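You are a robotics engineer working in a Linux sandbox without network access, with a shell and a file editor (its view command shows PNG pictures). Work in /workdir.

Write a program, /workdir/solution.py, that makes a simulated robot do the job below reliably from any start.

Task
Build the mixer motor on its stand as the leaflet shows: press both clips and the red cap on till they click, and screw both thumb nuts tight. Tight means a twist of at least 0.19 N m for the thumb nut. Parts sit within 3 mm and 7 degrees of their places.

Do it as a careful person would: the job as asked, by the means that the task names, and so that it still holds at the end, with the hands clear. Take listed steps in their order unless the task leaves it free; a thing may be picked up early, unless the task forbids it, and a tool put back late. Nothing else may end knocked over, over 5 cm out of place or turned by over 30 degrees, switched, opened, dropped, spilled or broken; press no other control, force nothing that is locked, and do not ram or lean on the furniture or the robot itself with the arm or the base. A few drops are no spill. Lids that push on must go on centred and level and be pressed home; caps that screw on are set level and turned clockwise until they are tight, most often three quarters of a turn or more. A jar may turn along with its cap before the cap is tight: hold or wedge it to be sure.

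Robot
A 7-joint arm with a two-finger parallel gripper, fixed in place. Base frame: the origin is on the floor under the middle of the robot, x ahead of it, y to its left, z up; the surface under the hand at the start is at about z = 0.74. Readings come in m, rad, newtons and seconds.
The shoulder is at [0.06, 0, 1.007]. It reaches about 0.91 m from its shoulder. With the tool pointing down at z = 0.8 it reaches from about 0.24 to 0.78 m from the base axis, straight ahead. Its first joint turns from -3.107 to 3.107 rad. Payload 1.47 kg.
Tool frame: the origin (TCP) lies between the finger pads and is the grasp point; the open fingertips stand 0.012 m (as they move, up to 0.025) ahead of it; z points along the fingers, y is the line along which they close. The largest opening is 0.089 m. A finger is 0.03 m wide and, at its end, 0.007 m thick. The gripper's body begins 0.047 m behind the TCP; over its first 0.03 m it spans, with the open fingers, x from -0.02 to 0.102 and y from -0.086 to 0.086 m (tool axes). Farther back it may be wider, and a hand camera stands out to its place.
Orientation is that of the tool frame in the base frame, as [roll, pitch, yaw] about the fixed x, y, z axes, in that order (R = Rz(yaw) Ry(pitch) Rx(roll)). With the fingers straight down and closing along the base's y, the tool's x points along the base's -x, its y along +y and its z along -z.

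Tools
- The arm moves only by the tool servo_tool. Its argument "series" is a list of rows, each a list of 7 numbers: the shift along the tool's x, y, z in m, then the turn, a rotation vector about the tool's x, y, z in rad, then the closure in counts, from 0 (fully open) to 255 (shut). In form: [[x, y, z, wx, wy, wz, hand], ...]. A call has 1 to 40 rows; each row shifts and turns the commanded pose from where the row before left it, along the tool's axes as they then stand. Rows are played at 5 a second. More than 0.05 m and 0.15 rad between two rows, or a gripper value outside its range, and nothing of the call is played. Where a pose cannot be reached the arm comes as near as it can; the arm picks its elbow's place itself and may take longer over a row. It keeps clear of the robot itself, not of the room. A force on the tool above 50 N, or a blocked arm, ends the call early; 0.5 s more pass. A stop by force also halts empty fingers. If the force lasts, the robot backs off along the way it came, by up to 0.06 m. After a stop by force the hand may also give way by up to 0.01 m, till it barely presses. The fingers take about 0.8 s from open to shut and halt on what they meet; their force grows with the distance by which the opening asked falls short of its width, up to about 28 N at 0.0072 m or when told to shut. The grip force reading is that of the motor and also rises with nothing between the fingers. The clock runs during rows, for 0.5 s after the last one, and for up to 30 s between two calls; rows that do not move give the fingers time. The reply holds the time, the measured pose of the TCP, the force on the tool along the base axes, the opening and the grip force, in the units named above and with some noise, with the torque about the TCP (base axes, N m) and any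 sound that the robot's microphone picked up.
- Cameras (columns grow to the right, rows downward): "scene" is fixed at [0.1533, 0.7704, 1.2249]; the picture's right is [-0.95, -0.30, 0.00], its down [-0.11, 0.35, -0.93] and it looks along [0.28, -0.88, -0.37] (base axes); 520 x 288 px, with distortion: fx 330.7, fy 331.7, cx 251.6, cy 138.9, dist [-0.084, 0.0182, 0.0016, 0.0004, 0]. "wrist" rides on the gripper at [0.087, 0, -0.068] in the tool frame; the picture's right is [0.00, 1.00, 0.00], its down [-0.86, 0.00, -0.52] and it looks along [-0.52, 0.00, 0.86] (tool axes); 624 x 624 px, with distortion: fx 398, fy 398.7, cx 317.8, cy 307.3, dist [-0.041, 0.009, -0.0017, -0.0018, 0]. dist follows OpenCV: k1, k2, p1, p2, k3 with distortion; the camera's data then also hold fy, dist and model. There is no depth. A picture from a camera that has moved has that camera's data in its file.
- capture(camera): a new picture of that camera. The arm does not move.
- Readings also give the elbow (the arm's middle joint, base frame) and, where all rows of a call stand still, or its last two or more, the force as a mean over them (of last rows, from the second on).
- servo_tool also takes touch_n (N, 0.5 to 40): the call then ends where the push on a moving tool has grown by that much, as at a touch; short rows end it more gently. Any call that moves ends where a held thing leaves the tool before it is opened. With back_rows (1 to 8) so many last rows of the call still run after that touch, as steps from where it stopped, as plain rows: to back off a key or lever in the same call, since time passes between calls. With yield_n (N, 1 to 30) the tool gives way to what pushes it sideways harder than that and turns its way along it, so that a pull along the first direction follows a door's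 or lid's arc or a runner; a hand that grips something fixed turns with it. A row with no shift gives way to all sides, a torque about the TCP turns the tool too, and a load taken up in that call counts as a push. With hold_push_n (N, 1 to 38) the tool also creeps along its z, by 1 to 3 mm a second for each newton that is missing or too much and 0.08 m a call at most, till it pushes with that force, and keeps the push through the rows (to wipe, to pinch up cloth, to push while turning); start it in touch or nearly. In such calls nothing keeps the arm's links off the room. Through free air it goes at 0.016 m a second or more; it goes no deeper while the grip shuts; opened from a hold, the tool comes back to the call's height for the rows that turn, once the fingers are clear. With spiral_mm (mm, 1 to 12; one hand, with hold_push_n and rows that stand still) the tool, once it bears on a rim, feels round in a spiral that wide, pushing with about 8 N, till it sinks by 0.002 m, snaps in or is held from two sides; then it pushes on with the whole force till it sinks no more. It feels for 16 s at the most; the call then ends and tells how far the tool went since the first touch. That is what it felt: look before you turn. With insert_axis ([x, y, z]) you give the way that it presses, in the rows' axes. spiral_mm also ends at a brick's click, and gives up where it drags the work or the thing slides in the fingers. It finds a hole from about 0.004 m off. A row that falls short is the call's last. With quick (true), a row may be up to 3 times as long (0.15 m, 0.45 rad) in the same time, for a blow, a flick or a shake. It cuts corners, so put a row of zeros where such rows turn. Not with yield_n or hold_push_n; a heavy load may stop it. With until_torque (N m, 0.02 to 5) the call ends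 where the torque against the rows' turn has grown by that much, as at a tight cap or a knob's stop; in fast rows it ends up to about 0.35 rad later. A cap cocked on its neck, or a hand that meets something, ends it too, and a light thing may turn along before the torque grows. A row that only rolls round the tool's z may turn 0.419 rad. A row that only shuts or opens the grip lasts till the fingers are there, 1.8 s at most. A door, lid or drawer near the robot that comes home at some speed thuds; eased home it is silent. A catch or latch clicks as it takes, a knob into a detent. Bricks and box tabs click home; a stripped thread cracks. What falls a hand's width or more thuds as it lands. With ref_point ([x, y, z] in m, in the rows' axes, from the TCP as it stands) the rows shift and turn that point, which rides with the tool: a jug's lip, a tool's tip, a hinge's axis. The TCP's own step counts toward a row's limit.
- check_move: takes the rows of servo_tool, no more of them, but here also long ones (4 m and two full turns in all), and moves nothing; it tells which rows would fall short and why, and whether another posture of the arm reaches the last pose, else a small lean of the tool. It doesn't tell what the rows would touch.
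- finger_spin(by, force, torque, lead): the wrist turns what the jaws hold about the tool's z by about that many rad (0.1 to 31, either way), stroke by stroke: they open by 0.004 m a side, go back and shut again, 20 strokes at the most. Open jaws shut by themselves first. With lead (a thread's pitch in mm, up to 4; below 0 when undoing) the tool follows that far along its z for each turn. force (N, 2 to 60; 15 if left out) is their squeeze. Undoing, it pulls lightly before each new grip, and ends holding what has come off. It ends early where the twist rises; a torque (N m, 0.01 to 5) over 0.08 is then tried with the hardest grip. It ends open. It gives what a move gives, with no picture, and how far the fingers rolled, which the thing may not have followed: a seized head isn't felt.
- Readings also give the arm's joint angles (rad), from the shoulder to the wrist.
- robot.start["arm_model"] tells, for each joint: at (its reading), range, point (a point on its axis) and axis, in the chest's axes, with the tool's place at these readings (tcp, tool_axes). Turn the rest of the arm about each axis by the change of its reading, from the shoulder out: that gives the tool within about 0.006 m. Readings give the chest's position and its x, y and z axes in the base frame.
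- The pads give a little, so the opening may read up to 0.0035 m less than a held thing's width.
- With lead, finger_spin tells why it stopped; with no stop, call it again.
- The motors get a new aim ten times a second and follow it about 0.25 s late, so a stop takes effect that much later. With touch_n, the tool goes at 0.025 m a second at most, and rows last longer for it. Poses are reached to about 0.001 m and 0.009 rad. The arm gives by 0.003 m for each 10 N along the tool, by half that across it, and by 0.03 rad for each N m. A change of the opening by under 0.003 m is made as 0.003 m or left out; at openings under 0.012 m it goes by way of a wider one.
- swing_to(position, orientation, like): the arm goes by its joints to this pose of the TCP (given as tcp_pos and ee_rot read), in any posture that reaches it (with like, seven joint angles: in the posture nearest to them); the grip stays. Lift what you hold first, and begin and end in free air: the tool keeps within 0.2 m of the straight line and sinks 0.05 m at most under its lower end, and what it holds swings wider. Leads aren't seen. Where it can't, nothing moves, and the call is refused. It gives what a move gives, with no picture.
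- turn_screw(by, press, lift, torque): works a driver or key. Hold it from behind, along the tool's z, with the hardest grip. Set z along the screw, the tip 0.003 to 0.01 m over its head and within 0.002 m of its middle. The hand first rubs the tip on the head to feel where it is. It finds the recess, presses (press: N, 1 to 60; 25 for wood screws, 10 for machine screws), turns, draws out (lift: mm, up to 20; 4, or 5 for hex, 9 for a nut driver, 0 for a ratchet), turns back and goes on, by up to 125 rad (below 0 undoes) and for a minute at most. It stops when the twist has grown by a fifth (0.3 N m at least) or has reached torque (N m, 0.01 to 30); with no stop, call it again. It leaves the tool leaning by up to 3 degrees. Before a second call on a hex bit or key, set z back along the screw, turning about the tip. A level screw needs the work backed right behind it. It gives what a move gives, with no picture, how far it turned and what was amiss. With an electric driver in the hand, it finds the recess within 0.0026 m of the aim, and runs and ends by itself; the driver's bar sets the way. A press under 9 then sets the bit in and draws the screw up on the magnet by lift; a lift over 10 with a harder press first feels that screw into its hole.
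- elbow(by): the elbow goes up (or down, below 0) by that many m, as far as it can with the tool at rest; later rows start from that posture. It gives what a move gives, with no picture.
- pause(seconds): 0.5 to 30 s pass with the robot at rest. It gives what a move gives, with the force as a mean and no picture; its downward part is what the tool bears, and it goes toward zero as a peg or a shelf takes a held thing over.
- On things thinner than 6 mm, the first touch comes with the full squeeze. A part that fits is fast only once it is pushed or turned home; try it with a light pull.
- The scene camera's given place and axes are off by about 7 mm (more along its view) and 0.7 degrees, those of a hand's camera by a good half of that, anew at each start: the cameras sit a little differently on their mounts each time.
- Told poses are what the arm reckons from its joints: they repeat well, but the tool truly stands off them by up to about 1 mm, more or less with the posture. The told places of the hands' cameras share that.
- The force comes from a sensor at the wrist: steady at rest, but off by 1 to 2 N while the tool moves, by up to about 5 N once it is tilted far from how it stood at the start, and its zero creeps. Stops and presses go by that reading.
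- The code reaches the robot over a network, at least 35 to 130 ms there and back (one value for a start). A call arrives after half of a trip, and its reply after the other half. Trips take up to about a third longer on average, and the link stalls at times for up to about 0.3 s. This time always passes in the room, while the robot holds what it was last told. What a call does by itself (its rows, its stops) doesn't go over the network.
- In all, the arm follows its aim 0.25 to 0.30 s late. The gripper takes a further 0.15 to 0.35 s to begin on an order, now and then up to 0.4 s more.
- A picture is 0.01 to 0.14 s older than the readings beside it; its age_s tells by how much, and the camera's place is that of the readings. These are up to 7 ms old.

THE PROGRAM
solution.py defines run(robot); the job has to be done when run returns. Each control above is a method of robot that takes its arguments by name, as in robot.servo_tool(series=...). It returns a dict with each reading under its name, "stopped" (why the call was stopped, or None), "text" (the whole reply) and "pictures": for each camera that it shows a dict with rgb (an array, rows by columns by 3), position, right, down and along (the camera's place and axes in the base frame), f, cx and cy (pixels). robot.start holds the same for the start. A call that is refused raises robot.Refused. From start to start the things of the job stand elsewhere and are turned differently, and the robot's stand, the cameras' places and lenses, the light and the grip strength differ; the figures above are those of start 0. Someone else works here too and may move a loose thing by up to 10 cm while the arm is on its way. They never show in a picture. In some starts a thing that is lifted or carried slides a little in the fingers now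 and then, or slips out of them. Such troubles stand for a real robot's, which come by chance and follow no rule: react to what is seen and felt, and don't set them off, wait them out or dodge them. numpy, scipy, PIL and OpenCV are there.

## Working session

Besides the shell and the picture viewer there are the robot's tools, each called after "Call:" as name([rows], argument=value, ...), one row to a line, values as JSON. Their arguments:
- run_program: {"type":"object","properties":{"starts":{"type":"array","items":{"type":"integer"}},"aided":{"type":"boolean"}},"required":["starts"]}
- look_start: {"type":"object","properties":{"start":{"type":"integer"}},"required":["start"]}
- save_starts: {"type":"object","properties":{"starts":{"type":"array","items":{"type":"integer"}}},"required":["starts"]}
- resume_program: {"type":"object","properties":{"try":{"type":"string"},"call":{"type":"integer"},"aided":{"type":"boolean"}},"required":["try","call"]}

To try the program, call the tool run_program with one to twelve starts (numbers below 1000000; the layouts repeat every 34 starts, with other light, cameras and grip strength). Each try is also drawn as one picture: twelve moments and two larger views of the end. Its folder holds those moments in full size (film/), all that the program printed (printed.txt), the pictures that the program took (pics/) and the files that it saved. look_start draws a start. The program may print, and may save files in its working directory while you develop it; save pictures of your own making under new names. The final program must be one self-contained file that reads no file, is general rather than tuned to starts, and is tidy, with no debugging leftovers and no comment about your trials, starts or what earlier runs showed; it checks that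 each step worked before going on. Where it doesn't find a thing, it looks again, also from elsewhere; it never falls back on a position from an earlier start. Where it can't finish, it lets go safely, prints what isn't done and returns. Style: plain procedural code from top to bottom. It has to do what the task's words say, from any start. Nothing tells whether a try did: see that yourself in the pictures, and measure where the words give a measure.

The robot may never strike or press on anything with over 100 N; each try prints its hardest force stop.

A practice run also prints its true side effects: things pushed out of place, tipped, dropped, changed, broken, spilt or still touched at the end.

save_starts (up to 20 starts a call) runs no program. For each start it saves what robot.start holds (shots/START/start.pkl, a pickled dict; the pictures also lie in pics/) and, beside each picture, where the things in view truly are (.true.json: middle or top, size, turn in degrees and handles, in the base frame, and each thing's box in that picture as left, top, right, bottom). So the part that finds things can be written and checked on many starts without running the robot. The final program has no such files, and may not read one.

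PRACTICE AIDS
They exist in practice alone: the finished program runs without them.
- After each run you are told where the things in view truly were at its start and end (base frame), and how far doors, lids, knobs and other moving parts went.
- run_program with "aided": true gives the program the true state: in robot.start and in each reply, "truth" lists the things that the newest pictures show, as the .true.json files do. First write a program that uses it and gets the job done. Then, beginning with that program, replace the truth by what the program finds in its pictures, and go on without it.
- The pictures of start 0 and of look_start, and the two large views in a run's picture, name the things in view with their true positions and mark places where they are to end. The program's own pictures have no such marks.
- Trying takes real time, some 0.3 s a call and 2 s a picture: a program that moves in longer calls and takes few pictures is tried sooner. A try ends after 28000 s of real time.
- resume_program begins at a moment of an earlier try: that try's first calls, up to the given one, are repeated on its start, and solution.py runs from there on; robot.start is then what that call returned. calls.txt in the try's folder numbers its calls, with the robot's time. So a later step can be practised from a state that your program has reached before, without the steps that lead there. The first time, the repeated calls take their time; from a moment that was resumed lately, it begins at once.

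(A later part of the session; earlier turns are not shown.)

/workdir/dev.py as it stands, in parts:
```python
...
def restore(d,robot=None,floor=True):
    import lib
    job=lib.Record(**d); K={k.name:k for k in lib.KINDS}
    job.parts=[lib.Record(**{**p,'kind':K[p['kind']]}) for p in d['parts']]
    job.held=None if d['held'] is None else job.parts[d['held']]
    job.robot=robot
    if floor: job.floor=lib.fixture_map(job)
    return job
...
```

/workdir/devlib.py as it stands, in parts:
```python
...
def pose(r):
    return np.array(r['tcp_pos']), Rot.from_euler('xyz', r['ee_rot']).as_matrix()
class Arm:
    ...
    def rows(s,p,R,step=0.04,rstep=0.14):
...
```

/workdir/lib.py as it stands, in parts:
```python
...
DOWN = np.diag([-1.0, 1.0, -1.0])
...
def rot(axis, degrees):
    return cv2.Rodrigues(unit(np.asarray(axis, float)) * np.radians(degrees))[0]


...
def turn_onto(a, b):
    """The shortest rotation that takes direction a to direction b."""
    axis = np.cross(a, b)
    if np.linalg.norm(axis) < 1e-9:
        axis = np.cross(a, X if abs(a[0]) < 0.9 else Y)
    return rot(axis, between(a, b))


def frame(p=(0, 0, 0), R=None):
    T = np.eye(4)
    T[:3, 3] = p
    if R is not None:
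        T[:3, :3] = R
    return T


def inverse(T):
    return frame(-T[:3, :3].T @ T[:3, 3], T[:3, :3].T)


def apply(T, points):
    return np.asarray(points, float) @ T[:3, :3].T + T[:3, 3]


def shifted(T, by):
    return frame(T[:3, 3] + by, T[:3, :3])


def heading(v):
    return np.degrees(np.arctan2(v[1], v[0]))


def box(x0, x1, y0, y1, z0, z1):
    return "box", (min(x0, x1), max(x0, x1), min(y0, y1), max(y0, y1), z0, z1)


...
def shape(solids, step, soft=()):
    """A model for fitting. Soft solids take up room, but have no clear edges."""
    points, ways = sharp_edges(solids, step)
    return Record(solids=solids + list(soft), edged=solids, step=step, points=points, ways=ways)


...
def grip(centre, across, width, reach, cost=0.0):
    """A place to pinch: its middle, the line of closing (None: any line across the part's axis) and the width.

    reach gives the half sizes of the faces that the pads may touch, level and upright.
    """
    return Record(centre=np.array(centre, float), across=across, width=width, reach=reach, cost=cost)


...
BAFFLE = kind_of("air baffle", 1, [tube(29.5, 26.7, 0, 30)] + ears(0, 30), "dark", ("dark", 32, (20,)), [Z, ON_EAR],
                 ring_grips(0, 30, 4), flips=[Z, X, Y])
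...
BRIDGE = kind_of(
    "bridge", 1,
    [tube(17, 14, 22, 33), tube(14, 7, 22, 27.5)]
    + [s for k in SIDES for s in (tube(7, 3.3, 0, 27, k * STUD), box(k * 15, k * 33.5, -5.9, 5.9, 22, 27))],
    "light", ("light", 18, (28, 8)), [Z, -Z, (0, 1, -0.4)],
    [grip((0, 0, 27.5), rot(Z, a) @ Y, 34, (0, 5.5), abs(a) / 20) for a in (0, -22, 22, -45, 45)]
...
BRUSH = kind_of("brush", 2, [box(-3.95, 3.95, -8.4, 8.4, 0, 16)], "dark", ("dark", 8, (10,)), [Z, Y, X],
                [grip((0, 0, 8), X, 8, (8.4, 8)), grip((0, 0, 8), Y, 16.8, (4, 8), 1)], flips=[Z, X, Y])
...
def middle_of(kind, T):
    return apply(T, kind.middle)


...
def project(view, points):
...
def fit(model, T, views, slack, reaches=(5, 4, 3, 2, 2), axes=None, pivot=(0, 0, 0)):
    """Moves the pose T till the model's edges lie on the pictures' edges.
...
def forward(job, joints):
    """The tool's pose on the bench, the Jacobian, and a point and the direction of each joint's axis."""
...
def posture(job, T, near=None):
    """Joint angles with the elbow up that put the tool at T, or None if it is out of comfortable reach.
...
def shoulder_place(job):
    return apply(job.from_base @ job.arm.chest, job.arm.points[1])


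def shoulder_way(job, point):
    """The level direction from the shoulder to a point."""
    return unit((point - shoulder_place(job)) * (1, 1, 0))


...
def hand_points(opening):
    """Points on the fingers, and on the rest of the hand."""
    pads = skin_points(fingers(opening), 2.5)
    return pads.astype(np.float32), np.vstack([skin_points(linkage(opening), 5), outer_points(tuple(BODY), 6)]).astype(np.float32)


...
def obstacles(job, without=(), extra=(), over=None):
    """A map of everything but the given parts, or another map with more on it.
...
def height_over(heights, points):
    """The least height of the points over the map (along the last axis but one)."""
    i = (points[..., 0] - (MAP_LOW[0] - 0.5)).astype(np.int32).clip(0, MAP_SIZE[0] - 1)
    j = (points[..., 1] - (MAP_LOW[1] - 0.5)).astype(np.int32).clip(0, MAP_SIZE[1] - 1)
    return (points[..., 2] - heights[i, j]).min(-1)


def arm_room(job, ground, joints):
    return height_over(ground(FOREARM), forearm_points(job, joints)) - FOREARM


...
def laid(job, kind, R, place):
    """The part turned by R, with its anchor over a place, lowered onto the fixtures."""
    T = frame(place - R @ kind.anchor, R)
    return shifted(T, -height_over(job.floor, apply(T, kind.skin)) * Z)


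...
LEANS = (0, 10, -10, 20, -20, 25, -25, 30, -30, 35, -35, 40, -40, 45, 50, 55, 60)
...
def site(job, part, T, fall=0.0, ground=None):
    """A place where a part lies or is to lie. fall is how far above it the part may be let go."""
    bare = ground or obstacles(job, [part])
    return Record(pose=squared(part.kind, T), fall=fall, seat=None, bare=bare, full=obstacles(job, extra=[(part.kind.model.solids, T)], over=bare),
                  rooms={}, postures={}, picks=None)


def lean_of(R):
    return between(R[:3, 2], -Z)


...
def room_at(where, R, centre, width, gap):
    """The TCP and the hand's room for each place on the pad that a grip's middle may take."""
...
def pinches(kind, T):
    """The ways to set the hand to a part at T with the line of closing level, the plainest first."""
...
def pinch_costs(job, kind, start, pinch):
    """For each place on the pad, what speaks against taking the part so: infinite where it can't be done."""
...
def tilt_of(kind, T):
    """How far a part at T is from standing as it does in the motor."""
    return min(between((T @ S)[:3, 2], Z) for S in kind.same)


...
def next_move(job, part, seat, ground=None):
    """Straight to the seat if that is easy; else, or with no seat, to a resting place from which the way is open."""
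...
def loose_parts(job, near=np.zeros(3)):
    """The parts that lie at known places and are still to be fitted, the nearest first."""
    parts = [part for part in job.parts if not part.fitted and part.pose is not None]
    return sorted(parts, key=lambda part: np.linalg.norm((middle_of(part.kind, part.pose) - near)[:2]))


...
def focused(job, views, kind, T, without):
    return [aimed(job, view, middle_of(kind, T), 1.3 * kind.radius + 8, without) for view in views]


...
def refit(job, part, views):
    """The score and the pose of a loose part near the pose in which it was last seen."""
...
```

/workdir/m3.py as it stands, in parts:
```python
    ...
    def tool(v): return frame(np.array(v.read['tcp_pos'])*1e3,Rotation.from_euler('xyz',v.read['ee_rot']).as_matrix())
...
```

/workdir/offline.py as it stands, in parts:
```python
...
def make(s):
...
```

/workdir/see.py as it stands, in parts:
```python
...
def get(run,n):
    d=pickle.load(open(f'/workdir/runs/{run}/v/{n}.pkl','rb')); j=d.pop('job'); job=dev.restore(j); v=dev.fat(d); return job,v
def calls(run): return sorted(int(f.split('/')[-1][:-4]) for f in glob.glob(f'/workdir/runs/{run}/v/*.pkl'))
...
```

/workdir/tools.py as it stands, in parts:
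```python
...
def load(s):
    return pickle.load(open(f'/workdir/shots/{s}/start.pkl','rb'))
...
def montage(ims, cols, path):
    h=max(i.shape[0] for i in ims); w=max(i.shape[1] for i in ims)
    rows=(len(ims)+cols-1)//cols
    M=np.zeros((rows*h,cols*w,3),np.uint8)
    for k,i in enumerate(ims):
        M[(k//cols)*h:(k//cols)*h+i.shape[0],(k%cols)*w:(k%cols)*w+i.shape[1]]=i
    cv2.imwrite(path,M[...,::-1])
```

```bash
cd /workdir && export OMP_NUM_THREADS=1 && for s in 8 5; do echo "-- $s"; grep -v find runs/020_start$s/printed.txt | head -14 | cut -c1-170; done; cat > t21.py <<'EOF'
from offline import *
for s in (5,6,8,16):
    job=make(s); print(s,[(p.kind.name[:6],middle_of(p.kind,p.pose).round()[:2].tolist()) for p in loose_parts(job)[:9] if p.kind.top>16])
    part=[p for p in job.parts if p.kind is BEARING][0]
    g=obstacles(job,loose_parts(job)); m=next_move(job,part,SEATS[0],g)
    print(m and (m.cost,lean_of(m.place),m.lift,m.place[:3,:3].round(2).tolist()))
EOF
python t21.py
```

```text
-- 8
[25 37s] SURVEY []
== checkpoint 0 at call 25
[25 37s] PLAN bearing 11.37 w 26 lean 20 20 lift 12.17 seat
[29 73s] refit 0.78 [2.45 6.92] [56.81 34.93  9.31] 6.92 T[0.2,-0.7,1.1]
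[33 78s] refit 0.79 [1.54 4.11] [57.09 34.62 10.2 ] 4.11 T[-0.1,-0.4,0.3]
[36 83s] grip 25.2 26 26.7 [-0.3 -0.2  1.5] [0.31 0.11 1.46]
[45 94s] hold 0.59 0.59 [ 0.04  0.06 -0.19] -0.0 T[-0.1,0.2,-0.4] tilt4
[45 94s] host 0.65 [ 0.1  -0.29 -0.33] 0.0
[47 97s] set 0.09 True [-0.81  0.88] [-0.7   0.59 26.68]
[54 104s] host 0.63 [-0.13 -0.18 -0.36] -0.0
[54 104s] inspect 0.81 0.82 [0.02 0.47 2.48] 2.19 true T[-0.,,0.1,1.5]
== checkpoint 1 at call 54
[54 104s] PLAN armature 1.21 w 22 lean 0 0 lift 0.0 seat
[58 108s] refit 0.58 [0.4 0. ] [-204.74   -2.77   78.93] 0.0 T[-0.3,-0.2,0.5]
-- 5
[25 35s] SURVEY []
[25 35s] PLAN brush 4.26 w 8 lean 0 0 lift 0.0 [ 244.59 -154.1     8.4 ]
[29 59s] refit 0.8 [0.48 1.69] [-27.42  63.13   8.41] 90.0 T[-2.,,0.1,-0.5]
[31 61s] refit 0.75 [0.26 1.05] [-27.83  63.18   8.68] 90.0 T[-1.6,0.,-0.8]
[34 65s] grip 8.0 8 28.0 [0.  0.2 0.1] [-0.59  0.6   0.75]
[39 71s] hold 0.57 0.7 [-0.25 -0.04  0.51] -3.32 T[-0.7,1.2,0.,]
[41 73s] set -0.31 True [-0.03  0.21] [ 244.55 -153.93    8.08]
== checkpoint 0 at call 43
[43 76s] PLAN bearing 2.24 w 26 lean 0 0 lift 0.3 [250. -88.   0.]
[48 110s] refit 0.8 [1.31 0.  ] [127.97 -58.75   4.02] 0.0 T[-1.1,1.,-0.1]
[50 112s] refit 0.73 [1.94 0.  ] [127.64 -58.92   3.51] 0.0 T[-0.8,1.2,0.4]
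[53 116s] grip 26.0 26 27.7 [0.1 0.3 0.3] [-0.09  0.49  0.34]
[56 118s] hold 0.66 0.68 [ 0.36  0.01 -0.38] -0.25 T[-1.3,1.9,-0.4]
[58 120s] set -0.43 True [-0.03  0.2 ] [250.03 -87.95  -0.02]
5 [('thumb ', [-101.0, 61.0]), ('bridge', [124.0, 38.0]), ('armatu', [4.0, -132.0]), ('air ba', [117.0, -129.0])]
(np.float64(17.168661435837418), np.float64(50.0), np.float64(5.677430190093062), [[-0.0, 1.0, 0.0], [0.64, -0.0, 0.77], [0.77, 0.0, -0.64]])
6 [('bridge', [95.0, 6.0]), ('armatu', [13.0, -173.0]), ('stator', [182.0, 25.0]), ('choke', [-207.0, 65.0]), ('collar', [190.0, -117.0]), ('choke', [-205.0, -181.0]), ('thumb ', [-238.0, 230.0])]
(np.float64(17.168520033702176), np.float64(50.0), np.float64(5.677430190093062), [[-0.0, 1.0, 0.0], [0.64, -0.0, 0.77], [0.77, 0.0, -0.64]])
8 [('choke', [-57.0, 56.0]), ('choke', [-66.0, -92.0]), ('air ba', [90.0, -93.0]), ('armatu', [-205.0, -2.0]), ('stator', [232.0, 12.0]), ('bridge', [213.0, -145.0])]
None
16 [('armatu', [9.0, -150.0]), ('stator', [157.0, 3.0]), ('air ba', [127.0, -139.0]), ('choke', [-225.0, 0.0]), ('thumb ', [-213.0, -90.0])]
(np.float64(10.262410409290826), np.float64(25.000000000000004), np.float64(14.193419236456522), [[-0.0, -1.0, 0.0], [-0.91, 0.0, 0.42], [-0.42, 0.0, -0.91]])
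```

```bash
cd /workdir && grep -E '^\[(5[0-8])\]' runs/020_start0/log.txt | cut -c1-330; grep -n -A6 '^\[5[0-4] ' runs/020_start0/printed.txt | cut -c1-200 | head -14; ls runs/020_start0 | head -30; grep -c swing runs/020_start0/log.txt; grep -h REFUSED runs/020*/printed.txt | cut -c1-220 | head
```

```text
[50] servo_tool 3  t=101.1 rt=182 p=[0.4843, -0.2047, 0.82] F=[0.0, -0.4, 0.8] M=[0.02, 0.12, 0.04] w=0.0316 g=0.0 q=[-0.824, 0.424, -0.03, 2.602, -0.939, -0.81, 0.133] 
[51] capture
[52] servo_tool 1  t=102.9 rt=185 p=[0.4842, -0.2045, 0.82] F=[0.1, -0.1, 0.9] M=[0.0, 0.12, 0.02] w=0.0348 g=0.0 q=[-0.822, 0.424, -0.031, 2.606, -0.932, -0.812, 0.129] {'mean force': [0.14, -0.28, 0.9]}
[53] servo_tool 3  t=104.2 rt=187 p=[0.4837, -0.2043, 0.9185] F=[0.4, -0.3, 1.1] M=[0.01, 0.17, 0.03] w=0.0348 g=0.0 q=[-0.899, 0.108, -0.007, 2.524, -1.403, -0.656, 0.677] 
[54] swing_to   t=106.3 rt=189 p=[0.5505, -0.19, 0.8944] F=[0.1, -3.7, 0.4] M=[0.01, 0.02, 0.02] w=0.0429 g=0.0 q=[-0.33, 0.059, -0.096, 2.438, -0.59, 0.086, 0.253] 
[55] pause  {'seconds': 1} t=107.9 rt=190 p=[0.5512, -0.1873, 0.8933] F=[-0.1, -1.6, 0.8] M=[0.06, 0.05, 0.03] w=0.0491 g=0.9 q=[-0.332, 0.061, -0.089, 2.442, -0.574, 0.08, 0.237] {'mean force': [-0.03, -1.5, 0.74]}
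[56] servo_tool 3  t=109.2 rt=191 p=[0.5514, -0.1863, 0.939] F=[0.0, -0.1, 0.6] M=[0.02, 0.06, 0.0] w=0.0332 g=0.1 q=[-0.321, -0.049, -0.056, 2.424, -0.36, 0.209, 0.047] 
[57] servo_tool 1  t=110.2 rt=192 p=[0.5513, -0.1869, 0.9384] F=[0.1, -0.2, 0.9] M=[0.05, 0.08, 0.01] w=0.0332 g=0.0 q=[-0.323, -0.047, -0.056, 2.424, -0.361, 0.208, 0.049] {'mean force': [0.09, -0.24, 0.72]}
[58] swing_to   t=112.9 rt=194 p=[0.488, 0.2095, 0.9621] F=[0.2, -0.3, 0.0] M=[0.05, 0.03, 0.0] w=0.0332 g=0.1 q=[0.11, 0.031, 0.349, 2.021, -0.014, 1.091, 0.724] 
24:[51 101s] host 0.62 [-0.3  -0.23  0.44] -0.0
25:[51 101s] inspect 0.79 0.79 [-0.01  0.04  2.21] 0.71 true T[-0.1,-0.2,1.8]
26-== checkpoint 1 at call 51
27:[51 101s] PLAN armature 1.39 w 22 lean 0 0 lift 0.0 seat
28-Trying again: a swing was stopped: the force on the tool passed its limit at 50 N (the readings are from after the stop); the commanded pose is now the measured one.
29-[56 109s] PLAN armature 1.27 w 22 lean 0 0 lift 0.0 seat
30-[59 113s] refit 0.61 [0.69 0.42] [-402.99  -15.76   69.59] 0.42 T[-0.1,0.1,1.2]
31-[61 115s] refit 0.62 [0.57 0.  ] [-403.17  -15.83   70.18] 0.0 T[0.1,0.2,0.6]
32-[64 120s] grip 21.6 22 28.4 [ 0.2 -0.2  0.5] [ 0.49 -0.41  0.54]
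33-[71 128s] hold 0.49 0.5 [-0.28 -0.24 -0.32] -0.0 T[-0.2,0.5,0.5] tilt1
calls.txt
cp_0.pkl
cp_1.pkl
cp_10.pkl
cp_11.pkl
cp_12.pkl
cp_13.pkl
cp_14.pkl
cp_15.pkl
cp_16.pkl
cp_2.pkl
cp_3.pkl
cp_4.pkl
cp_5.pkl
cp_6.pkl
cp_7.pkl
cp_8.pkl
cp_9.pkl
film
film.png
log.txt
pics
printed.txt
solution.py
v
58
[35] REFUSED swing_to it found no way there; nothing moved
[253] REFUSED swing_to it found no way there; nothing moved
[35] REFUSED swing_to it found no way there; nothing moved
[274] REFUSED swing_to it found no way there; nothing moved
```

```bash
cd /workdir && export OMP_NUM_THREADS=1 && sed -n 54p runs/020_start0/calls.txt | cut -c1-400; grep -n '^ *54' runs/020_start0/calls.txt | cut -c1-400; cat > t22.py <<'EOF'
from see import *
np.set_printoptions(suppress=True,precision=2,linewidth=150)
job,v=get('020_start0',51)
q0=np.array([-0.899, 0.108, -0.007, 2.524, -1.403, -0.656, 0.677]); qs=np.array([-0.33, 0.059, -0.096, 2.438, -0.59, 0.086, 0.253])
j2,_=get('020_start0',59)
T=shifted(j2.aim,0*Z); print(T[:3,3]); q1=posture(job,T); print(q1)
print('stop',forward(job,qs)[0][:3,3])
for f in np.linspace(0,1,11):
    q=q0+f*(q1-q0); print(q,forward(job,q)[0][:3,3])
EOF
python t22.py
```

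```text
54 107.9 s pause
54:54 107.9 s pause
[-386.18  -66.68  223.79]
[ 0.46  0.03  0.    2.02 -0.    1.09  0.72]
stop [ 14.72  -4.66 155.25]
[-0.9   0.11 -0.01  2.52 -1.4  -0.66  0.68] [ 28.7  -71.52 178.8 ]
[-0.76  0.1  -0.01  2.47 -1.26 -0.48  0.68] [ 31.99 -32.94 181.57]
[-0.63  0.09 -0.01  2.42 -1.12 -0.31  0.69] [ 25.29   1.26 187.63]
[-0.49  0.08 -0.    2.37 -0.98 -0.13  0.69] [  7.65  29.46 194.83]
[-0.36  0.08 -0.    2.32 -0.84  0.04  0.69] [-21.36  50.16 201.34]
[-0.22  0.07 -0.    2.27 -0.7   0.22  0.7 ] [-61.72  61.91 206.07]
[-0.09  0.06 -0.    2.22 -0.56  0.39  0.7 ] [-112.87   63.2   208.75]
[ 0.05  0.05 -0.    2.17 -0.42  0.57  0.71] [-173.58   52.46  210.09]
[ 0.19  0.05 -0.    2.12 -0.28  0.74  0.71] [-241.71   28.03  211.6 ]
[ 0.32  0.04 -0.    2.07 -0.14  0.92  0.71] [-314.02  -11.48  215.39]
[ 0.46  0.03  0.    2.02 -0.    1.09  0.72] [-386.09  -66.85  223.8 ]
```

```bash
cd /workdir && export OMP_NUM_THREADS=1 && grep -A22 'PLAN air baffle' runs/020_start1/printed.txt | head -24 | cut -c1-160; cat t19.py
```

```text
[68 111s] PLAN air baffle 6.56 w 59 lean 10 10 lift 41.59 seat
[71 116s] refit 0.67 [0.64 1.01] [ -14.9  -128.16   15.35] 1.0 T[0.2,-0.2,0.4]
[73 117s] refit 0.69 [0.99 0.56] [ -14.61 -128.31   16.39] 0.56 T[-0.1,-0.,-0.7]
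[76 122s] grip 58.8 59 22.3 [ 0.   0.  -0.1] [ 0.08 -0.2   0.11]
[82 129s] hold 0.48 0.49 [-1.08 -0.04 -0.17] 0.03 T[0.5,0.7,-0.,] tilt1
[82 129s] host 0.77 [-0.16 -0.33 -0.6 ] -0.0
[84 132s] set 84.95 True [0.15 0.87] [  0.03   0.71 148.06]
[85 133s] yield 84.45 True [0.08 1.5 ] [1.2 1.4 0.4]
   [86] servo_tool {'the tool went since the first touch': [0.0019, 0.0029, -0.0798]}
[86 146s] spiral [-0.55  5.11  4.25] [-0.1  0.9 -0.3]
[89 149s] hold 0.48 0.49 [ 0.07  0.01 -0.12] 0.14 T[0.4,0.4,0.,] tilt1
[89 149s] host 0.77 [-0.13 -0.32 -0.65] -0.0
[91 152s] set 85.02 True [-0.04  1.47] [ -0.11   1.02 148.2 ]
[92 153s] yield 84.22 True [0.1  1.61] [1.  1.  0.3]
   [93] servo_tool {'the tool went since the first touch': [0.0019, 0.0028, -0.0805]}
[93 163s] spiral [-0.18  5.57  3.42] [ 0.1  0.7 -0.5]
[96 166s] hold 0.48 0.48 [ 0.01  0.01 -0.08] 0.21 T[-0.1,0.3,0.1] tilt1
[96 166s] host 0.78 [-0.18 -0.28 -0.72] 0.0
[98 169s] set 84.61 True [0.76 0.74] [  0.7    0.26 147.78]
[99 170s] yield 83.81 True [0.27 2.93] [ 0.3  1.2 -0.1]
   [100] servo_tool {'the tool went since the first touch': [0.0002, 0.0015, -0.0788]}
[100 179s] spiral [-0.37  5.54  3.51] [ 0.7  0.4 -0.3]
Trying again: the air baffle does not go to its place.
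--
"""in-hand yaw of eared parts vs truth"""
from see import *
from multiprocessing import Pool
np.set_printoptions(suppress=True,linewidth=200,precision=1)
def one(run):
    out=[]; C=calls(run); S=[pickle.load(open(f'/workdir/runs/{run}/v/{n}.pkl','rb'))['job']['held'] for n in C]
    for i,n in enumerate(C[:-1]):
        if S[i] is None or i and S[i-1]==S[i] and i>1 and S[i-2]==S[i]: continue
        if not(i and S[i-1]==S[i]): continue
        job,v=get(run,n); k=job.held.kind
        if k not in(BAFFLE,STATOR,COLLAR,PLATE,BRIDGE): continue
        t=[t for t in v.truth if dev.NAMES.get(t['name'])==k.name]
        if not t: continue
        true=t[0]['yaw']+heading(job.from_base[:3,0]); T=v.tool@job.in_hand; sh=focused(job,[v],k,T,[job.held]); piv=apply(inverse(job.in_hand),(0,0,18))
        e=lambda T:(heading(T[:3,0])-true+90)%180-90
        r=[fit(k.model,T,sh,(1.2,0.3,0.8,0.3,0.6,s),(5,4,3,2,2,2),v.tool[:3,:3],piv) for s in (0.5,2)]
        out.append((k.name,run,n,e(T),e(r[0][0]),e(r[1][0]),r[0][1],r[1][1]))
    return out
runs=[d.split('/')[-1] for d in sorted(glob.glob('runs/019*')+glob.glob('runs/020*'))]
R=sum(Pool(2).map(one,runs),[])
for k in (BAFFLE,STATOR,COLLAR,PLATE,BRIDGE):
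    A=np.array([r[3:6] for r in R if r[0]==k.name]); print(k.name); print(A.T)
```

```bash
cd /workdir && export OMP_NUM_THREADS=1 && cat > t23.py <<'EOF'
from see import *
np.set_printoptions(suppress=True,precision=2,linewidth=150)
run='020_start1'
for n in [c for c in calls(run) if 68<c<90]:
    job,v=get(run,n); p=[p for p in job.parts if p.kind is BAFFLE][0]
    t=[t for t in v.truth if t['name']=='air baffle']
    T=v.tool@job.in_hand if job.held else p.pose
    true=t[0]['yaw']+heading(job.from_base[:3,0]) if t else np.nan
    print(n,bool(job.held),(heading(T[:3,0])-true+90)%180-90,true, (heading(T[:3,0])-heading(v.tool[:3,1]))%180)
    sh=focused(job,[v],BAFFLE,T,[p])
    print('   ',np.array([fit(BAFFLE.model,T@frame(R=rot(Z,a)),sh,(1,1,1,.3,.3,.01),(3,2,2))[1] for a in range(-10,11,2)]))
EOF
python t23.py; python see.py 020_start1 73:baffle 82:baffle
```

```text
71 False 0.4326446670482369 -60.01415408179221 89.93748827296531
    [0.47 0.47 0.48 0.49 0.51 0.59 0.49 0.47 0.49 0.47 0.46]
73 False 0.5449038690351244 -60.01415408179221 89.89429054397966
    [0.36 0.35 0.39 0.45 0.39 0.63 0.44 0.41 0.38 0.36 0.41]
80 True -5.911322201628025 185.9858459182078 89.99990168186143
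    [0.29 0.3  0.29 0.3  0.3  0.32 0.3  0.31 0.61 0.45 0.3 ]
82 True -5.9022003595633805 185.9858459182078 89.99990925604816
    [0.31 0.31 0.3  0.3  0.32 0.34 0.33 0.33 0.43 0.33 0.32]
89 True -6.768784997555599 186.9858459182078 90.33524565937994
    [0.45 0.44 0.45 0.43 0.46 0.46 0.47 0.46 0.53 0.47 0.46]
```

View /workdir/tmp/see.png

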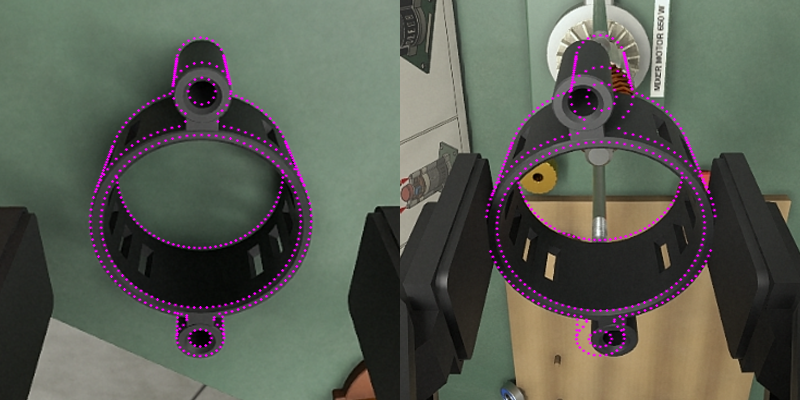

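```bash
cd /workdir && export OMP_NUM_THREADS=1 && grep -A14 'checkpoint 12' runs/020_start11/printed.txt | cut -c1-150; cat > t24.py <<'EOF'
from see import *
import offline
np.set_printoptions(suppress=True,precision=1,linewidth=150)
n,d=pickle.load(open('runs/020_start11/cp_12.pkl','rb')); job=dev.restore(d)
p=[p for p in job.parts if p.kind is BRIDGE][0]; print(middle_of(BRIDGE,p.pose),heading(p.pose[:3,0]),shoulder_place(job),heading(shoulder_way(job,p.pose[:3,3])))
j=offline.make(11); p=[p for p in j.parts if p.kind is BRIDGE][0]; print(middle_of(BRIDGE,p.pose),heading(p.pose[:3,0]),shoulder_place(j))
for s in range(34):
    j=offline.make(s); sh=shoulder_place(j)
    far=[(round(np.linalg.norm((p.pose[:3,3]-sh)[:2])),p.kind.name) for p in j.parts]
    print(s,[f for f in sorted(far)[::-1] if f[0]>780],[f for f in sorted(far) if f[0]<290],end='; ')
EOF
python t24.py
```

```text
== checkpoint 12 at call 337
Trying again: no way was found to take the bridge.
Trying again: no way was found to take the bridge.
Trying again: no way was found to take the bridge.
Trying again: no way was found to take the bridge.
Trying again: no way was found to take the bridge.
Trying again: no way was found to take the bridge.
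Trying again: no way was found to take the bridge.
Trying again: no way was found to take the bridge.
Trying again: no way was found to take the bridge.
Trying again: no way was found to take the bridge.
Trying again: no way was found to take the bridge.
Trying again: no way was found to take the bridge.
Trying again: no way was found to take the bridge.
Trying again: no way was found to take the bridge.
[356.6 130.9  16.1] 16.989528644758888 [-232.9 -512.3  267.2] 47.493323619686976
[352.2 134.4  16.5] -163.0 [-236.9 -508.3  267.1]
0 [(800, 'brush plate')] []; 1 [] [(278, 'armature')]; 2 [(816, 'choke')] []; 3 [(848, 'armature')] []; 4 [(808, 'bridge')] []; 5 [(782, 'stator')] []; 6 [] []; 7 [] []; 8 [] []; 9 [(820, 'bridge')] []; 10 [] []; 11 [(872, 'bridge'), (795, 'brush plate')] []; 12 [] []; 13 [(787, 'bridge')] []; 14 [] []; 15 [] [(286, 'bearing')]; 16 [] [(254, 'armature')]; 17 [(832, 'brush plate')] []; 18 [] []; 19 [] [(273, 'clip')]; 20 [] []; 21 [] []; 22 [(817, 'bridge')] [(271, 'brush')]; 23 [(795, 'stator')] []; 24 [(781, 'thumb nut')] []; 25 [] []; 26 [] []; 27 [(831, 'bridge')] []; 28 [] [(285, 'armature')]; 29 [] []; 30 [(815, 'bridge')] []; 31 [(851, 'bridge'), (806, 'choke')] []; 32 [] []; 33 [] []; 
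```

```bash
cd /workdir && export OMP_NUM_THREADS=1 && cat > t25.py <<'EOF'
from see import *
np.set_printoptions(suppress=True,precision=2,linewidth=150)
n,d=pickle.load(open('runs/020_start11/cp_12.pkl','rb')); job=dev.restore(d)
p=[p for p in job.parts if p.kind is BRIDGE][0]
sh=shoulder_place(job); w=shoulder_way(job,p.pose[:3,3])
for lean in (0,20,30,40,45,50,55,60,66,75):
    out=[]
    for flip in (0,180):
        R=rot(Z,heading(w)+180+flip)@rot(Y,-lean if not flip else lean)@DOWN
        if R[:,2]@w<0: R=rot(Z,heading(w)+180+flip)@rot(Y,lean if not flip else -lean)@DOWN
        best=0
        for r in range(700,900,4):
            q=posture(job,frame(sh*(1,1,0)+r*w+40*Z,R))
            if q is not None: best=r; qq=q
        out.append((best,'camup' if R[2,0]>0 else 'camdown',qq))
    print(lean,out)
start=site(job,p,p.pose); P=pinches(BRIDGE,start.pose)
ok=[(round(lean_of(x.R)),round(heading(x.R[:,2])),x.grip.width,round(pinch_costs(job,BRIDGE,start,x).min(),1)) for x in P if pinch_costs(job,BRIDGE,start,x).min()<np.inf]
print(ok)
EOF
python t25.py
```

```text
0 [(720, 'camdown', array([ 0.04,  1.23,  0.  ,  0.64, -0.  ,  1.27,  0.  ])), (0, 'camdown', array([ 0.04,  1.23,  0.  ,  0.64, -0.  ,  1.27,  0.  ]))]
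20 [(800, 'camup', array([ 0.04,  1.3 ,  0.  ,  0.63, -0.  ,  0.86, -0.  ])), (0, 'camdown', array([ 0.04,  1.3 ,  0.  ,  0.63, -0.  ,  0.86, -0.  ]))]
30 [(832, 'camup', array([ 0.04,  1.35,  0.  ,  0.62, -0.  ,  0.64, -0.  ])), (0, 'camdown', array([ 0.04,  1.35,  0.  ,  0.62, -0.  ,  0.64, -0.  ]))]
40 [(856, 'camup', array([ 0.04,  1.41,  0.  ,  0.62,  0.  ,  0.41, -0.  ])), (0, 'camdown', array([ 0.04,  1.41,  0.  ,  0.62,  0.  ,  0.41, -0.  ]))]
45 [(864, 'camup', array([ 0.04,  1.43,  0.  ,  0.64,  0.  ,  0.29, -0.  ])), (0, 'camdown', array([ 0.04,  1.43,  0.  ,  0.64,  0.  ,  0.29, -0.  ]))]
50 [(872, 'camup', array([ 0.04,  1.5 ,  0.  ,  0.57,  0.  ,  0.2 , -0.  ])), (0, 'camdown', array([ 0.04,  1.5 ,  0.  ,  0.57,  0.  ,  0.2 , -0.  ]))]
55 [(876, 'camup', array([ 0.04,  1.54,  0.  ,  0.55,  0.  ,  0.09, -0.  ])), (0, 'camdown', array([ 0.04,  1.54,  0.  ,  0.55,  0.  ,  0.09, -0.  ]))]
60 [(876, 'camup', array([ 0.04,  1.57,  0.  ,  0.56,  0.  , -0.04, -0.  ])), (0, 'camdown', array([ 0.04,  1.57,  0.  ,  0.56,  0.  , -0.04, -0.  ]))]
66 [(872, 'camup', array([ 0.04,  1.6 ,  0.  ,  0.59, -0.  , -0.2 ,  0.  ])), (0, 'camdown', array([ 0.04,  1.6 ,  0.  ,  0.59, -0.  , -0.2 ,  0.  ]))]
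75 [(860, 'camup', array([ 0.04,  1.68,  0.  ,  0.56, -0.  , -0.41,  0.  ])), (0, 'camdown', array([ 0.04,  1.68,  0.  ,  0.56, -0.  , -0.41,  0.  ]))]
[]
```

```bash
cd /workdir && export OMP_NUM_THREADS=1 && cat >> t25.py <<'EOF'
import lib
real=lib.joints_at; lib.joints_at=lambda *a:1
P=pinches(BRIDGE,start.pose)
for x in P:
    c=pinch_costs(job,BRIDGE,start,x)
    if c.min()<np.inf and lean_of(x.R)>25 and x.R[:,2]@w>0.3 and x.R[2,0]>0:
        T=frame(x.origins[c.argmin()],x.R); q=posture(job,T)
        print(round(lean_of(x.R)),round(heading(x.R[:,2])),x.grip.width,round(c.min(),1),round(np.linalg.norm((T[:3,3]-sh)[:2])),round(T[2,3]),q is not None and round(arm_room(job,start.full,q)),end=' | ')
EOF
python t25.py | tail -1
```

```text
25 17 14 2.1 904 41 False | 30 17 14 4.0 906 38 False | 
```

```bash
cd /workdir && export OMP_NUM_THREADS=1 && cat >> t25.py <<'EOF'
print(); print(job.leaflet[:3,3],[(q.kind.name,middle_of(q.kind,q.pose).round()) for q in loose_parts(job)])
for x in P:
    if x.grip.width==34 and round(lean_of(x.R)) in(45,50) and x.R[:,2]@w>0.6 and x.R[2,0]>0:
        o,room,_=room_at(start,x.R,apply(start.pose,x.grip.centre),34,3); j=np.argmin(np.linalg.norm(PAD_PLACES-(0,0,-8),axis=1))
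        T=frame(o[j],x.R); pts=np.vstack(hand_points(40)); W=apply(T,pts); h=height_over(start.full(3),W[:,None]); k=h.argmin()
        print(round(lean_of(x.R)),round(heading(x.R[:,2])),room.max().round(1),room[j].round(1),pts[k],W[k])
EOF
python t25.py | tail -9
```

```text
[]
25 17 14 2.1 904 41 False | 30 17 14 4.0 906 38 False | 
[80.64 88.56  6.27] [('bearing', array([  -6., -116.,    5.])), ('thumb nut', array([-85., -89.,  14.])), ('red cap', array([-287.,   18.,   16.])), ('thumb nut', array([-303.,  -85.,   24.])), ('bridge', array([357., 131.,  16.]))]
45 17 -79.0 -101.7 [ -8.   -71.72 -45.69] [288.22 184.95  65.47]
50 17 -87.6 -109.2 [ -8.   -71.72 -40.83] [288.76 185.12  57.88]
45 39 -40.2 -68.3 [ -8.   -71.72 -35.97] [278.28 159.7   58.61]
50 39 -39.5 -68.9 [ -4.   -71.72 -35.97] [278.27 159.7   57.82]
45 62 10.4 -16.4 [-10.38 -20.    23.99] [338.02 138.44  14.52]
50 62 9.6 -13.6 [-15.    20.    23.99] [372.46 118.02  10.85]
```

```bash
cd /workdir && export OMP_NUM_THREADS=1 && cat > why.py <<'EOF'
"""why(job,part): per grip line and lean: '.' no room, 'b' no bite, 'j' no posture, 'a' arm room, 'u' not above, number = cost"""
import lib; from lib import *
def why(job,p,ground=None):
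    start=site(job,p,p.pose,ground=ground); P=pinches(p.kind,start.pose); rows={}; real=lib.joints_at; lib.joints_at=lambda *a:1
    for x in P:
        c=pinch_costs(job,p.kind,start,x); lean=round(np.degrees(np.arcsin(x.R[2,0])))
        if c.min()==np.inf: t='.'
        else:
            T=frame(x.origins[c.argmin()],x.R); q=posture(job,T)
            t='j' if q is None else 'a' if arm_room(job,start.full,q)<0 else 'u' if posture(job,shifted(T,70*Z),q) is None else f'{c.min():.0f}'
        rows.setdefault((x.grip.width,tuple(x.grip.centre.round().tolist()),round(heading(x.R[:,0]))),[]).append((lean,t))
    lib.joints_at=real
    print(p.kind.name,middle_of(p.kind,p.pose).round(),'outward',round(heading(shoulder_way(job,p.pose[:3,3]))))
    for k,v in rows.items():
        if any(t!='.' for _,t in v): print(f'{str(k):34s}',' '.join(f'{t:>2s}' for _,t in sorted(v)))
EOF
cat > t26.py <<'EOF'
from see import *; from why import why; import offline
n,d=pickle.load(open('runs/020_start7/cp_0.pkl','rb')); job=dev.restore(d)
p=loose_parts(job,np.array([-70,73,0]))[0]; print(sorted(LEANS)); why(job,p); print(job.leaflet[:3,3],[(q.kind.name,middle_of(q.kind,q.pose).round()) for q in loose_parts(job,np.array([-70,73,0]))[:4]],heading(p.pose[:3,0]))
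job=offline.make(11); p=loose_parts(job,np.array([-89,23,0]))[0]; why(job,p)
EOF
python t26.py
```

```text
[-40, -35, -30, -25, -20, -10, 0, 10, 20, 25, 30, 35, 40, 45, 50, 55, 60]
clip [-65.  73.   7.] outward 93
(13, (-8.0, 0.0, 6.0), -97)         .  .  .  .  .  j  j  j  j  .  .  .  .  .  .  .  .
(13, (8.0, 0.0, 6.0), -97)          .  .  .  .  .  j  j  j  .  .  .  .  .  .  .  .  .
[ 2.21899084 99.86295711  6.14096528] [('clip', array([-65.,  73.,   7.])), ('choke', array([-121.,  -18.,   18.])), ('thumb nut', array([-214.,   82.,   14.])), ('red cap', array([74., 46., 11.]))] 83.38876791582541
brush [-89.  23.   4.] outward 74
(16.8, (0.0, 0.0, 8.0), -92)        .  .  .  .  .  .  .  j  .  .  .  .  .  .  .  .  .
```

```bash
cd /workdir && export OMP_NUM_THREADS=1 && cat > t27.py <<'EOF'
from see import *
np.set_printoptions(suppress=True,precision=2,linewidth=150)
n,d=pickle.load(open('runs/020_start7/cp_0.pkl','rb')); job=dev.restore(d); print(job.arm.limits.T)
sh=shoulder_place(job)
for r in (330,450,580,680):
    T=frame(sh*(1,1,0)+r*Y+30*Z,rot(Z,-90)@DOWN); q=posture(job,T); print(r,q)
    for q3 in (0.3,0.6,0.9,1.2):
        q=q.copy(); q[2]=q3; q=posture(job,T,q); print('   ',q,forward(job,q)[2][3].round())
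EOF
python t27.py; python - <<'EOF'
import re,glob,numpy as np
Q=[[float(x) for x in m.split(',')] for f in glob.glob('/workdir/runs/020*/log.txt') for m in re.findall(r'q=\[([^\]]*)\]',open(f).read())]
Q=np.array(Q); print(np.percentile(Q,[0,1,10,50,90,99,100],0).round(2))
EOF
```

```text
[[-3.05 -2.02 -3.05 -0.05 -3.05 -1.66 -3.05]
 [ 3.05  2.06  3.05  3.16  3.05  3.11  3.05]]
330 [ 0.78 -0.01  0.    2.75  0.    0.4  -0.  ]
    [ 0.48 -0.02  0.3   2.75  0.01  0.4  -0.01] [ -33. -464.  561.]
    [ 0.19 -0.02  0.6   2.75  0.03  0.4  -0.02] [ -35. -464.  561.]
    [-0.11 -0.02  0.9   2.75  0.05  0.4  -0.04] [ -38. -464.  561.]
    [-0.4  -0.04  1.2   2.75  0.1   0.41 -0.07] [ -44. -465.  561.]
450 [ 0.78  0.29  0.    2.32  0.    0.53 -0.  ]
    [ 0.47  0.3   0.3   2.32 -0.17  0.54  0.13] [  -5. -379.  532.]
    [ 0.16  0.36  0.6   2.31 -0.37  0.57  0.27] [  27. -379.  527.]
    [-0.14  0.48  0.9   2.29 -0.64  0.65  0.46] [  74. -381.  513.]
    [-0.4   0.76  1.2   2.24 -1.    0.87  0.69] [ 149. -385.  466.]
580 [ 0.78  0.62  0.    1.77  0.    0.75 -0.  ]
    [ 0.52  0.65  0.3   1.76 -0.26  0.77  0.17] [  10. -299.  471.]
    [ 0.27  0.73  0.6   1.74 -0.53  0.84  0.33] [  54. -299.  457.]
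    [ 0.05  0.88  0.9   1.72 -0.83  0.97  0.5 ] [ 103. -301.  428.]
    [-0.11  1.13  1.2   1.68 -1.14  1.19  0.63] [ 150. -302.  375.]
680 [0.78 0.97 0.   1.15 0.   1.02 0.  ]
    [ 0.6   1.    0.3   1.14 -0.29  1.04  0.14] [   2. -241.  385.]
    [ 0.44  1.07  0.6   1.12 -0.58  1.11  0.26] [  34. -241.  371.]
    [ 0.31  1.18  0.9   1.1  -0.88  1.22  0.37] [  61. -241.  348.]
    [ 0.22  1.34  1.2   1.08 -1.18  1.37  0.44] [  80. -241.  317.]
[[-1.77 -0.91 -1.27  0.41 -1.78 -1.3  -2.78]
 [-0.9  -0.56 -0.22  0.67 -1.4  -1.01 -2.69]
 [-0.36 -0.09 -0.07  1.39 -0.22  0.48 -1.64]
 [ 0.34  0.27  0.    1.98 -0.    0.91  0.2 ]
 [ 0.95  0.75  0.07  2.57  0.16  1.2   2.44]
 [ 1.42  1.2   0.33  2.84  1.12  1.68  2.78]
 [ 1.78  1.34  0.76  2.94  1.76  2.27  2.92]]
```

```bash
cd /workdir && export OMP_NUM_THREADS=1 && grep -A18 'brush has slipped' runs/020_start8/printed.txt | cut -c1-130 | grep -v PLAN | head -14; grep -B1 -A9 'PLAN brush plate' runs/020_start0/printed.txt | cut -c1-130 | head -12; python - <<'EOF'
import json
d=json.load(open('/workdir/shots/11/pics/000_scene.true.json'))
print([t for t in (d if isinstance(d,list) else d['things']) if 'motor brush' in t['name']])
EOF
```

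```text
Trying again: the brush has slipped.
[227 328s] find brush [0.69] [[-172.0, -23.0, 18.0]]
[231 335s] refit 0.72 [ 0.24 86.6 ] [-172.13  -22.45   17.71] 3.48 T[0.1,-0.5,-0.2] tilt90
[236 341s] refit 0.76 [ 0.33 86.57] [-172.1   -22.59   17.41] 90.0 T[0.1,-0.4,0.,] tilt90
[239 345s] refit 0.68 [1.65 0.61] [-171.1   -23.9    17.31] 90.0 T[-0.9,0.9,0.1] tilt90
[241 346s] refit 0.58 [ 1.5  88.95] [-171.9   -22.76   18.89] 1.13 T[-0.1,-0.2,-1.4] tilt90
[245 351s] refit 0.73 [ 0.76 88.39] [-172.02  -22.83   18.14] 89.44 T[0.,-0.2,-0.7] tilt90
[250 357s] refit 0.76 [ 0.35 85.82] [-172.31  -22.72   17.98] 3.63 T[0.3,-0.3,-0.5] tilt90
[255 364s] refit 0.74 [ 0.61 86.38] [-172.09  -22.59   17.42] 90.0 T[0.1,-0.4,0.,] tilt90
[258 368s] refit 0.69 [1.09 0.59] [-171.33  -23.36   17.3 ] 90.0 T[-0.7,0.4,0.2] tilt90
[260 369s] refit 0.6 [ 1.49 89.45] [-172.15  -22.39   18.89] 0.67 T[0.2,-0.6,-1.4] tilt90
== checkpoint 5 at call 141
[141 221s] PLAN brush plate 9.47 w 12.6 lean 25 25 lift 0.0 seat
[144 226s] refit 0.74 [3.09 0.28] [314.06 137.53   8.2 ] 0.06 T[0.1,-0.1,-1.4]
[144 226s] PLAN brush plate 8.94 w 12.6 lean 25 25 lift 0.0 seat
[147 230s] refit 0.74 [0.33 0.09] [314.18 137.25   8.08] 0.06 T[-0.1,0.2,-1.3]
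[149 231s] refit 0.64 [3.01 0.62] [314.14 138.96   5.55] 0.0 T[-0.,-1.5,1.2]
[149 231s] PLAN brush plate 8.93 w 12.6 lean 25 25 lift 0.0 seat
[152 235s] refit 0.74 [3.16 0.67] [314.06 137.94   8.54] 0.18 T[0.1,-0.5,-1.8]
[152 235s] PLAN brush plate 8.95 w 12.6 lean 25 25 lift 0.0 seat
[155 238s] refit 0.74 [0.73 0.3 ] [314.19 137.57   7.93] 0.11 T[-0.1,-0.1,-1.1]
[157 240s] refit 0.72 [0.8  0.06] [314.25 137.7    7.81] 0.15 T[-0.1,-0.3,-1.,]
[160 244s] grip 12.4 12.6 28.3 [ 0.  -0.2  0.5] [-0.2  -0.04 -0.21]
[{'name': 'motor brush', 'centre': [0.575, 0.107, 0.748], 'size': [0.008, 0.017, 0.016], 'yaw': 7.0, 'tilt': 0, 'foot_top_z': [0.74, 0.756]}, {'name': 'motor brush', 'centre': [0.54, 0.271, 0.748], 'size': [0.008, 0.017, 0.016], 'yaw': 43.0, 'tilt': 90, 'foot_top_z': [0.74, 0.757]}]
```

```bash
cd /workdir && export OMP_NUM_THREADS=1 && cat > t28.py <<'EOF'
"""brush 90-degree discrimination"""
from see import *
import re
from multiprocessing import Pool
np.set_printoptions(suppress=True,precision=2,linewidth=170)
def cases(run):
    out=[]; plan=None; prev=None
    for l in open(f'runs/{run}/printed.txt'):
        m=re.match(r'\[(\d+) \d+s\] (\w+) (.*)',l)
        if not m: continue
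        if m[2]=='PLAN': plan=m[3].startswith('brush') and not m[3].startswith('brush plate'); prev=None
        if m[2]=='refit' and plan:
            if prev: out.append((run,prev,int(m[1])))
            prev=int(m[1])
    return out
def true_pose(job,v,p):
    c=middle_of(BRUSH,p.pose); ts=[t for t in v.truth if t['name']=='motor brush']
    t=min(ts,key=lambda t:np.linalg.norm(apply(job.from_base,np.array(t['centre'])*1000)-c)); return t
def one(c):
    run,a,b=c; job,v1=get(run,a); job,v2=get(run,b)
    p=min([p for p in loose_parts(job) if p.kind is BRUSH],key=lambda p:np.linalg.norm(p.pose[:3,3]-v2.tool[:3,3])); t=true_pose(job,v2,p)
    sh=focused(job,[v1,v2],BRUSH,p.pose,[p]); T=refit(job,p,[v1,v2])[1]; C=frame(BRUSH.middle); H=[T,T@C@frame(R=rot(X,90))@inverse(C)]
    flat=abs(T[2,0])>0.7
    if flat:
        ty=t['yaw']+heading(job.from_base[:3,0]); right=min((0,1),key=lambda i:abs((heading(H[i][:3,1])-90-ty+90)%180-90))
    else: right=min((0,1),key=lambda i:abs(tilt_of(BRUSH,H[i])-t['tilt']))
    res=[]
    for L,Hh,W in ((16.8,16,7.9),(17,16,8),(16.7,15.7,7.7),(17.2,15.6,7.8)):
        m=shape([box(-W/2,W/2,-L/2,L/2,8-Hh/2,8+Hh/2)],1.0); s=[]
        for T in (H[right],H[1-right]):
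            R=T[:3,:3]; i=np.abs(R[2]).argmax(); R=turn_onto(R[:,i]*np.sign(R[2,i]),Z)@R
            T=laid(job,BRUSH,R,middle_of(BRUSH,T)); T,mm=fit(m,T,sh,(1,1,0.7,0,0,3),(3,2,2,2),pivot=BRUSH.middle); s.append(mm)
        res.append(s[0]-s[1])
    return f"{run} {b} {'flat' if flat else t['tilt']} {'ok' if right==0 else 'WRONG'} {np.array(res)}"
if __name__=='__main__':
    C=sum((cases(d.split('/')[-1]) for d in sorted(glob.glob('runs/019*')+glob.glob('runs/020*'))),[])
    for o in Pool(2).imap(one,C): print(o)
EOF
python t28.py
```

```text
019_start2 214 0 WRONG [ 0.   -0.02  0.05  0.01]
019_start2 223 0 ok [ 0.   -0.01  0.05  0.02]
019_start2 244 0 ok [0.14 0.13 0.15 0.09]
019_start2 262 0 ok [0.05 0.05 0.05 0.05]
019_start3 215 0 ok [0.07 0.06 0.1  0.09]
019_start3 236 0 ok [0.02 0.02 0.03 0.02]
019_start9 207 0 ok [ 0.01 -0.01  0.11  0.04]
019_start9 228 0 ok [0.05 0.04 0.09 0.08]
020_start0 232 0 ok [0.05 0.04 0.08 0.08]
020_start0 253 0 ok [0.02 0.02 0.04 0.03]
020_start1 247 flat WRONG [-0.18 -0.22 -0.12 -0.21]
020_start1 266 180 WRONG [-0.03 -0.03 -0.06 -0.06]
020_start1 292 0 ok [0.09 0.08 0.11 0.1 ]
020_start10 216 0 WRONG [-0.04 -0.03 -0.04 -0.04]
020_start10 225 0 ok [ 0.01  0.01  0.02 -0.  ]
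020_start10 247 0 ok [ 0.01 -0.    0.06  0.02]
020_start11 226 90 ok [0.1  0.11 0.09 0.15]
020_start11 249 0 ok [0.05 0.03 0.08 0.04]
020_start5 31 0 WRONG [-0.01 -0.02  0.02 -0.02]
020_start5 72 0 ok [0.07 0.06 0.11 0.09]
020_start7 218 0 ok [0.05 0.05 0.06 0.07]
020_start7 240 0 ok [0.02 0.01 0.02 0.02]
020_start8 214 0 ok [0.04 0.02 0.11 0.07]
020_start8 241 90 WRONG [0.16 0.13 0.19 0.17]
020_start8 260 90 WRONG [0.02 0.05 0.07 0.06]
020_start8 275 90 WRONG [0.04 0.07 0.06 0.09]
020_start8 284 90 ok [0.09 0.08 0.1  0.08]
```

```bash
cd /workdir && export OMP_NUM_THREADS=1 && cat > t29.py <<'EOF'
from t28 import *
ims=[]
for run,n in (('020_start10',216),('020_start5',31),('019_start2',214),('020_start8',260),('020_start1',247),('020_start7',240)):
    job,v=get(run,n); p=min([p for p in loose_parts(job) if p.kind is BRUSH],key=lambda p:np.linalg.norm(p.pose[:3,3]-v.tool[:3,3]))
    c=middle_of(BRUSH,p.pose); h=16*398/np.linalg.norm(c-v.pose[:3,3]); k=300/(2*h); o=project(v,c)-h
    im=cv2.warpAffine(v.rgb,np.array([[k,0,-k*o[0]],[0,k,-k*o[1]]]),(300,300),flags=cv2.INTER_CUBIC); ims.append((255*(im/255)**0.6).astype(np.uint8))
montage(ims,3,'tmp/see.png')
EOF
python t29.py
```

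```text
(no output)
```

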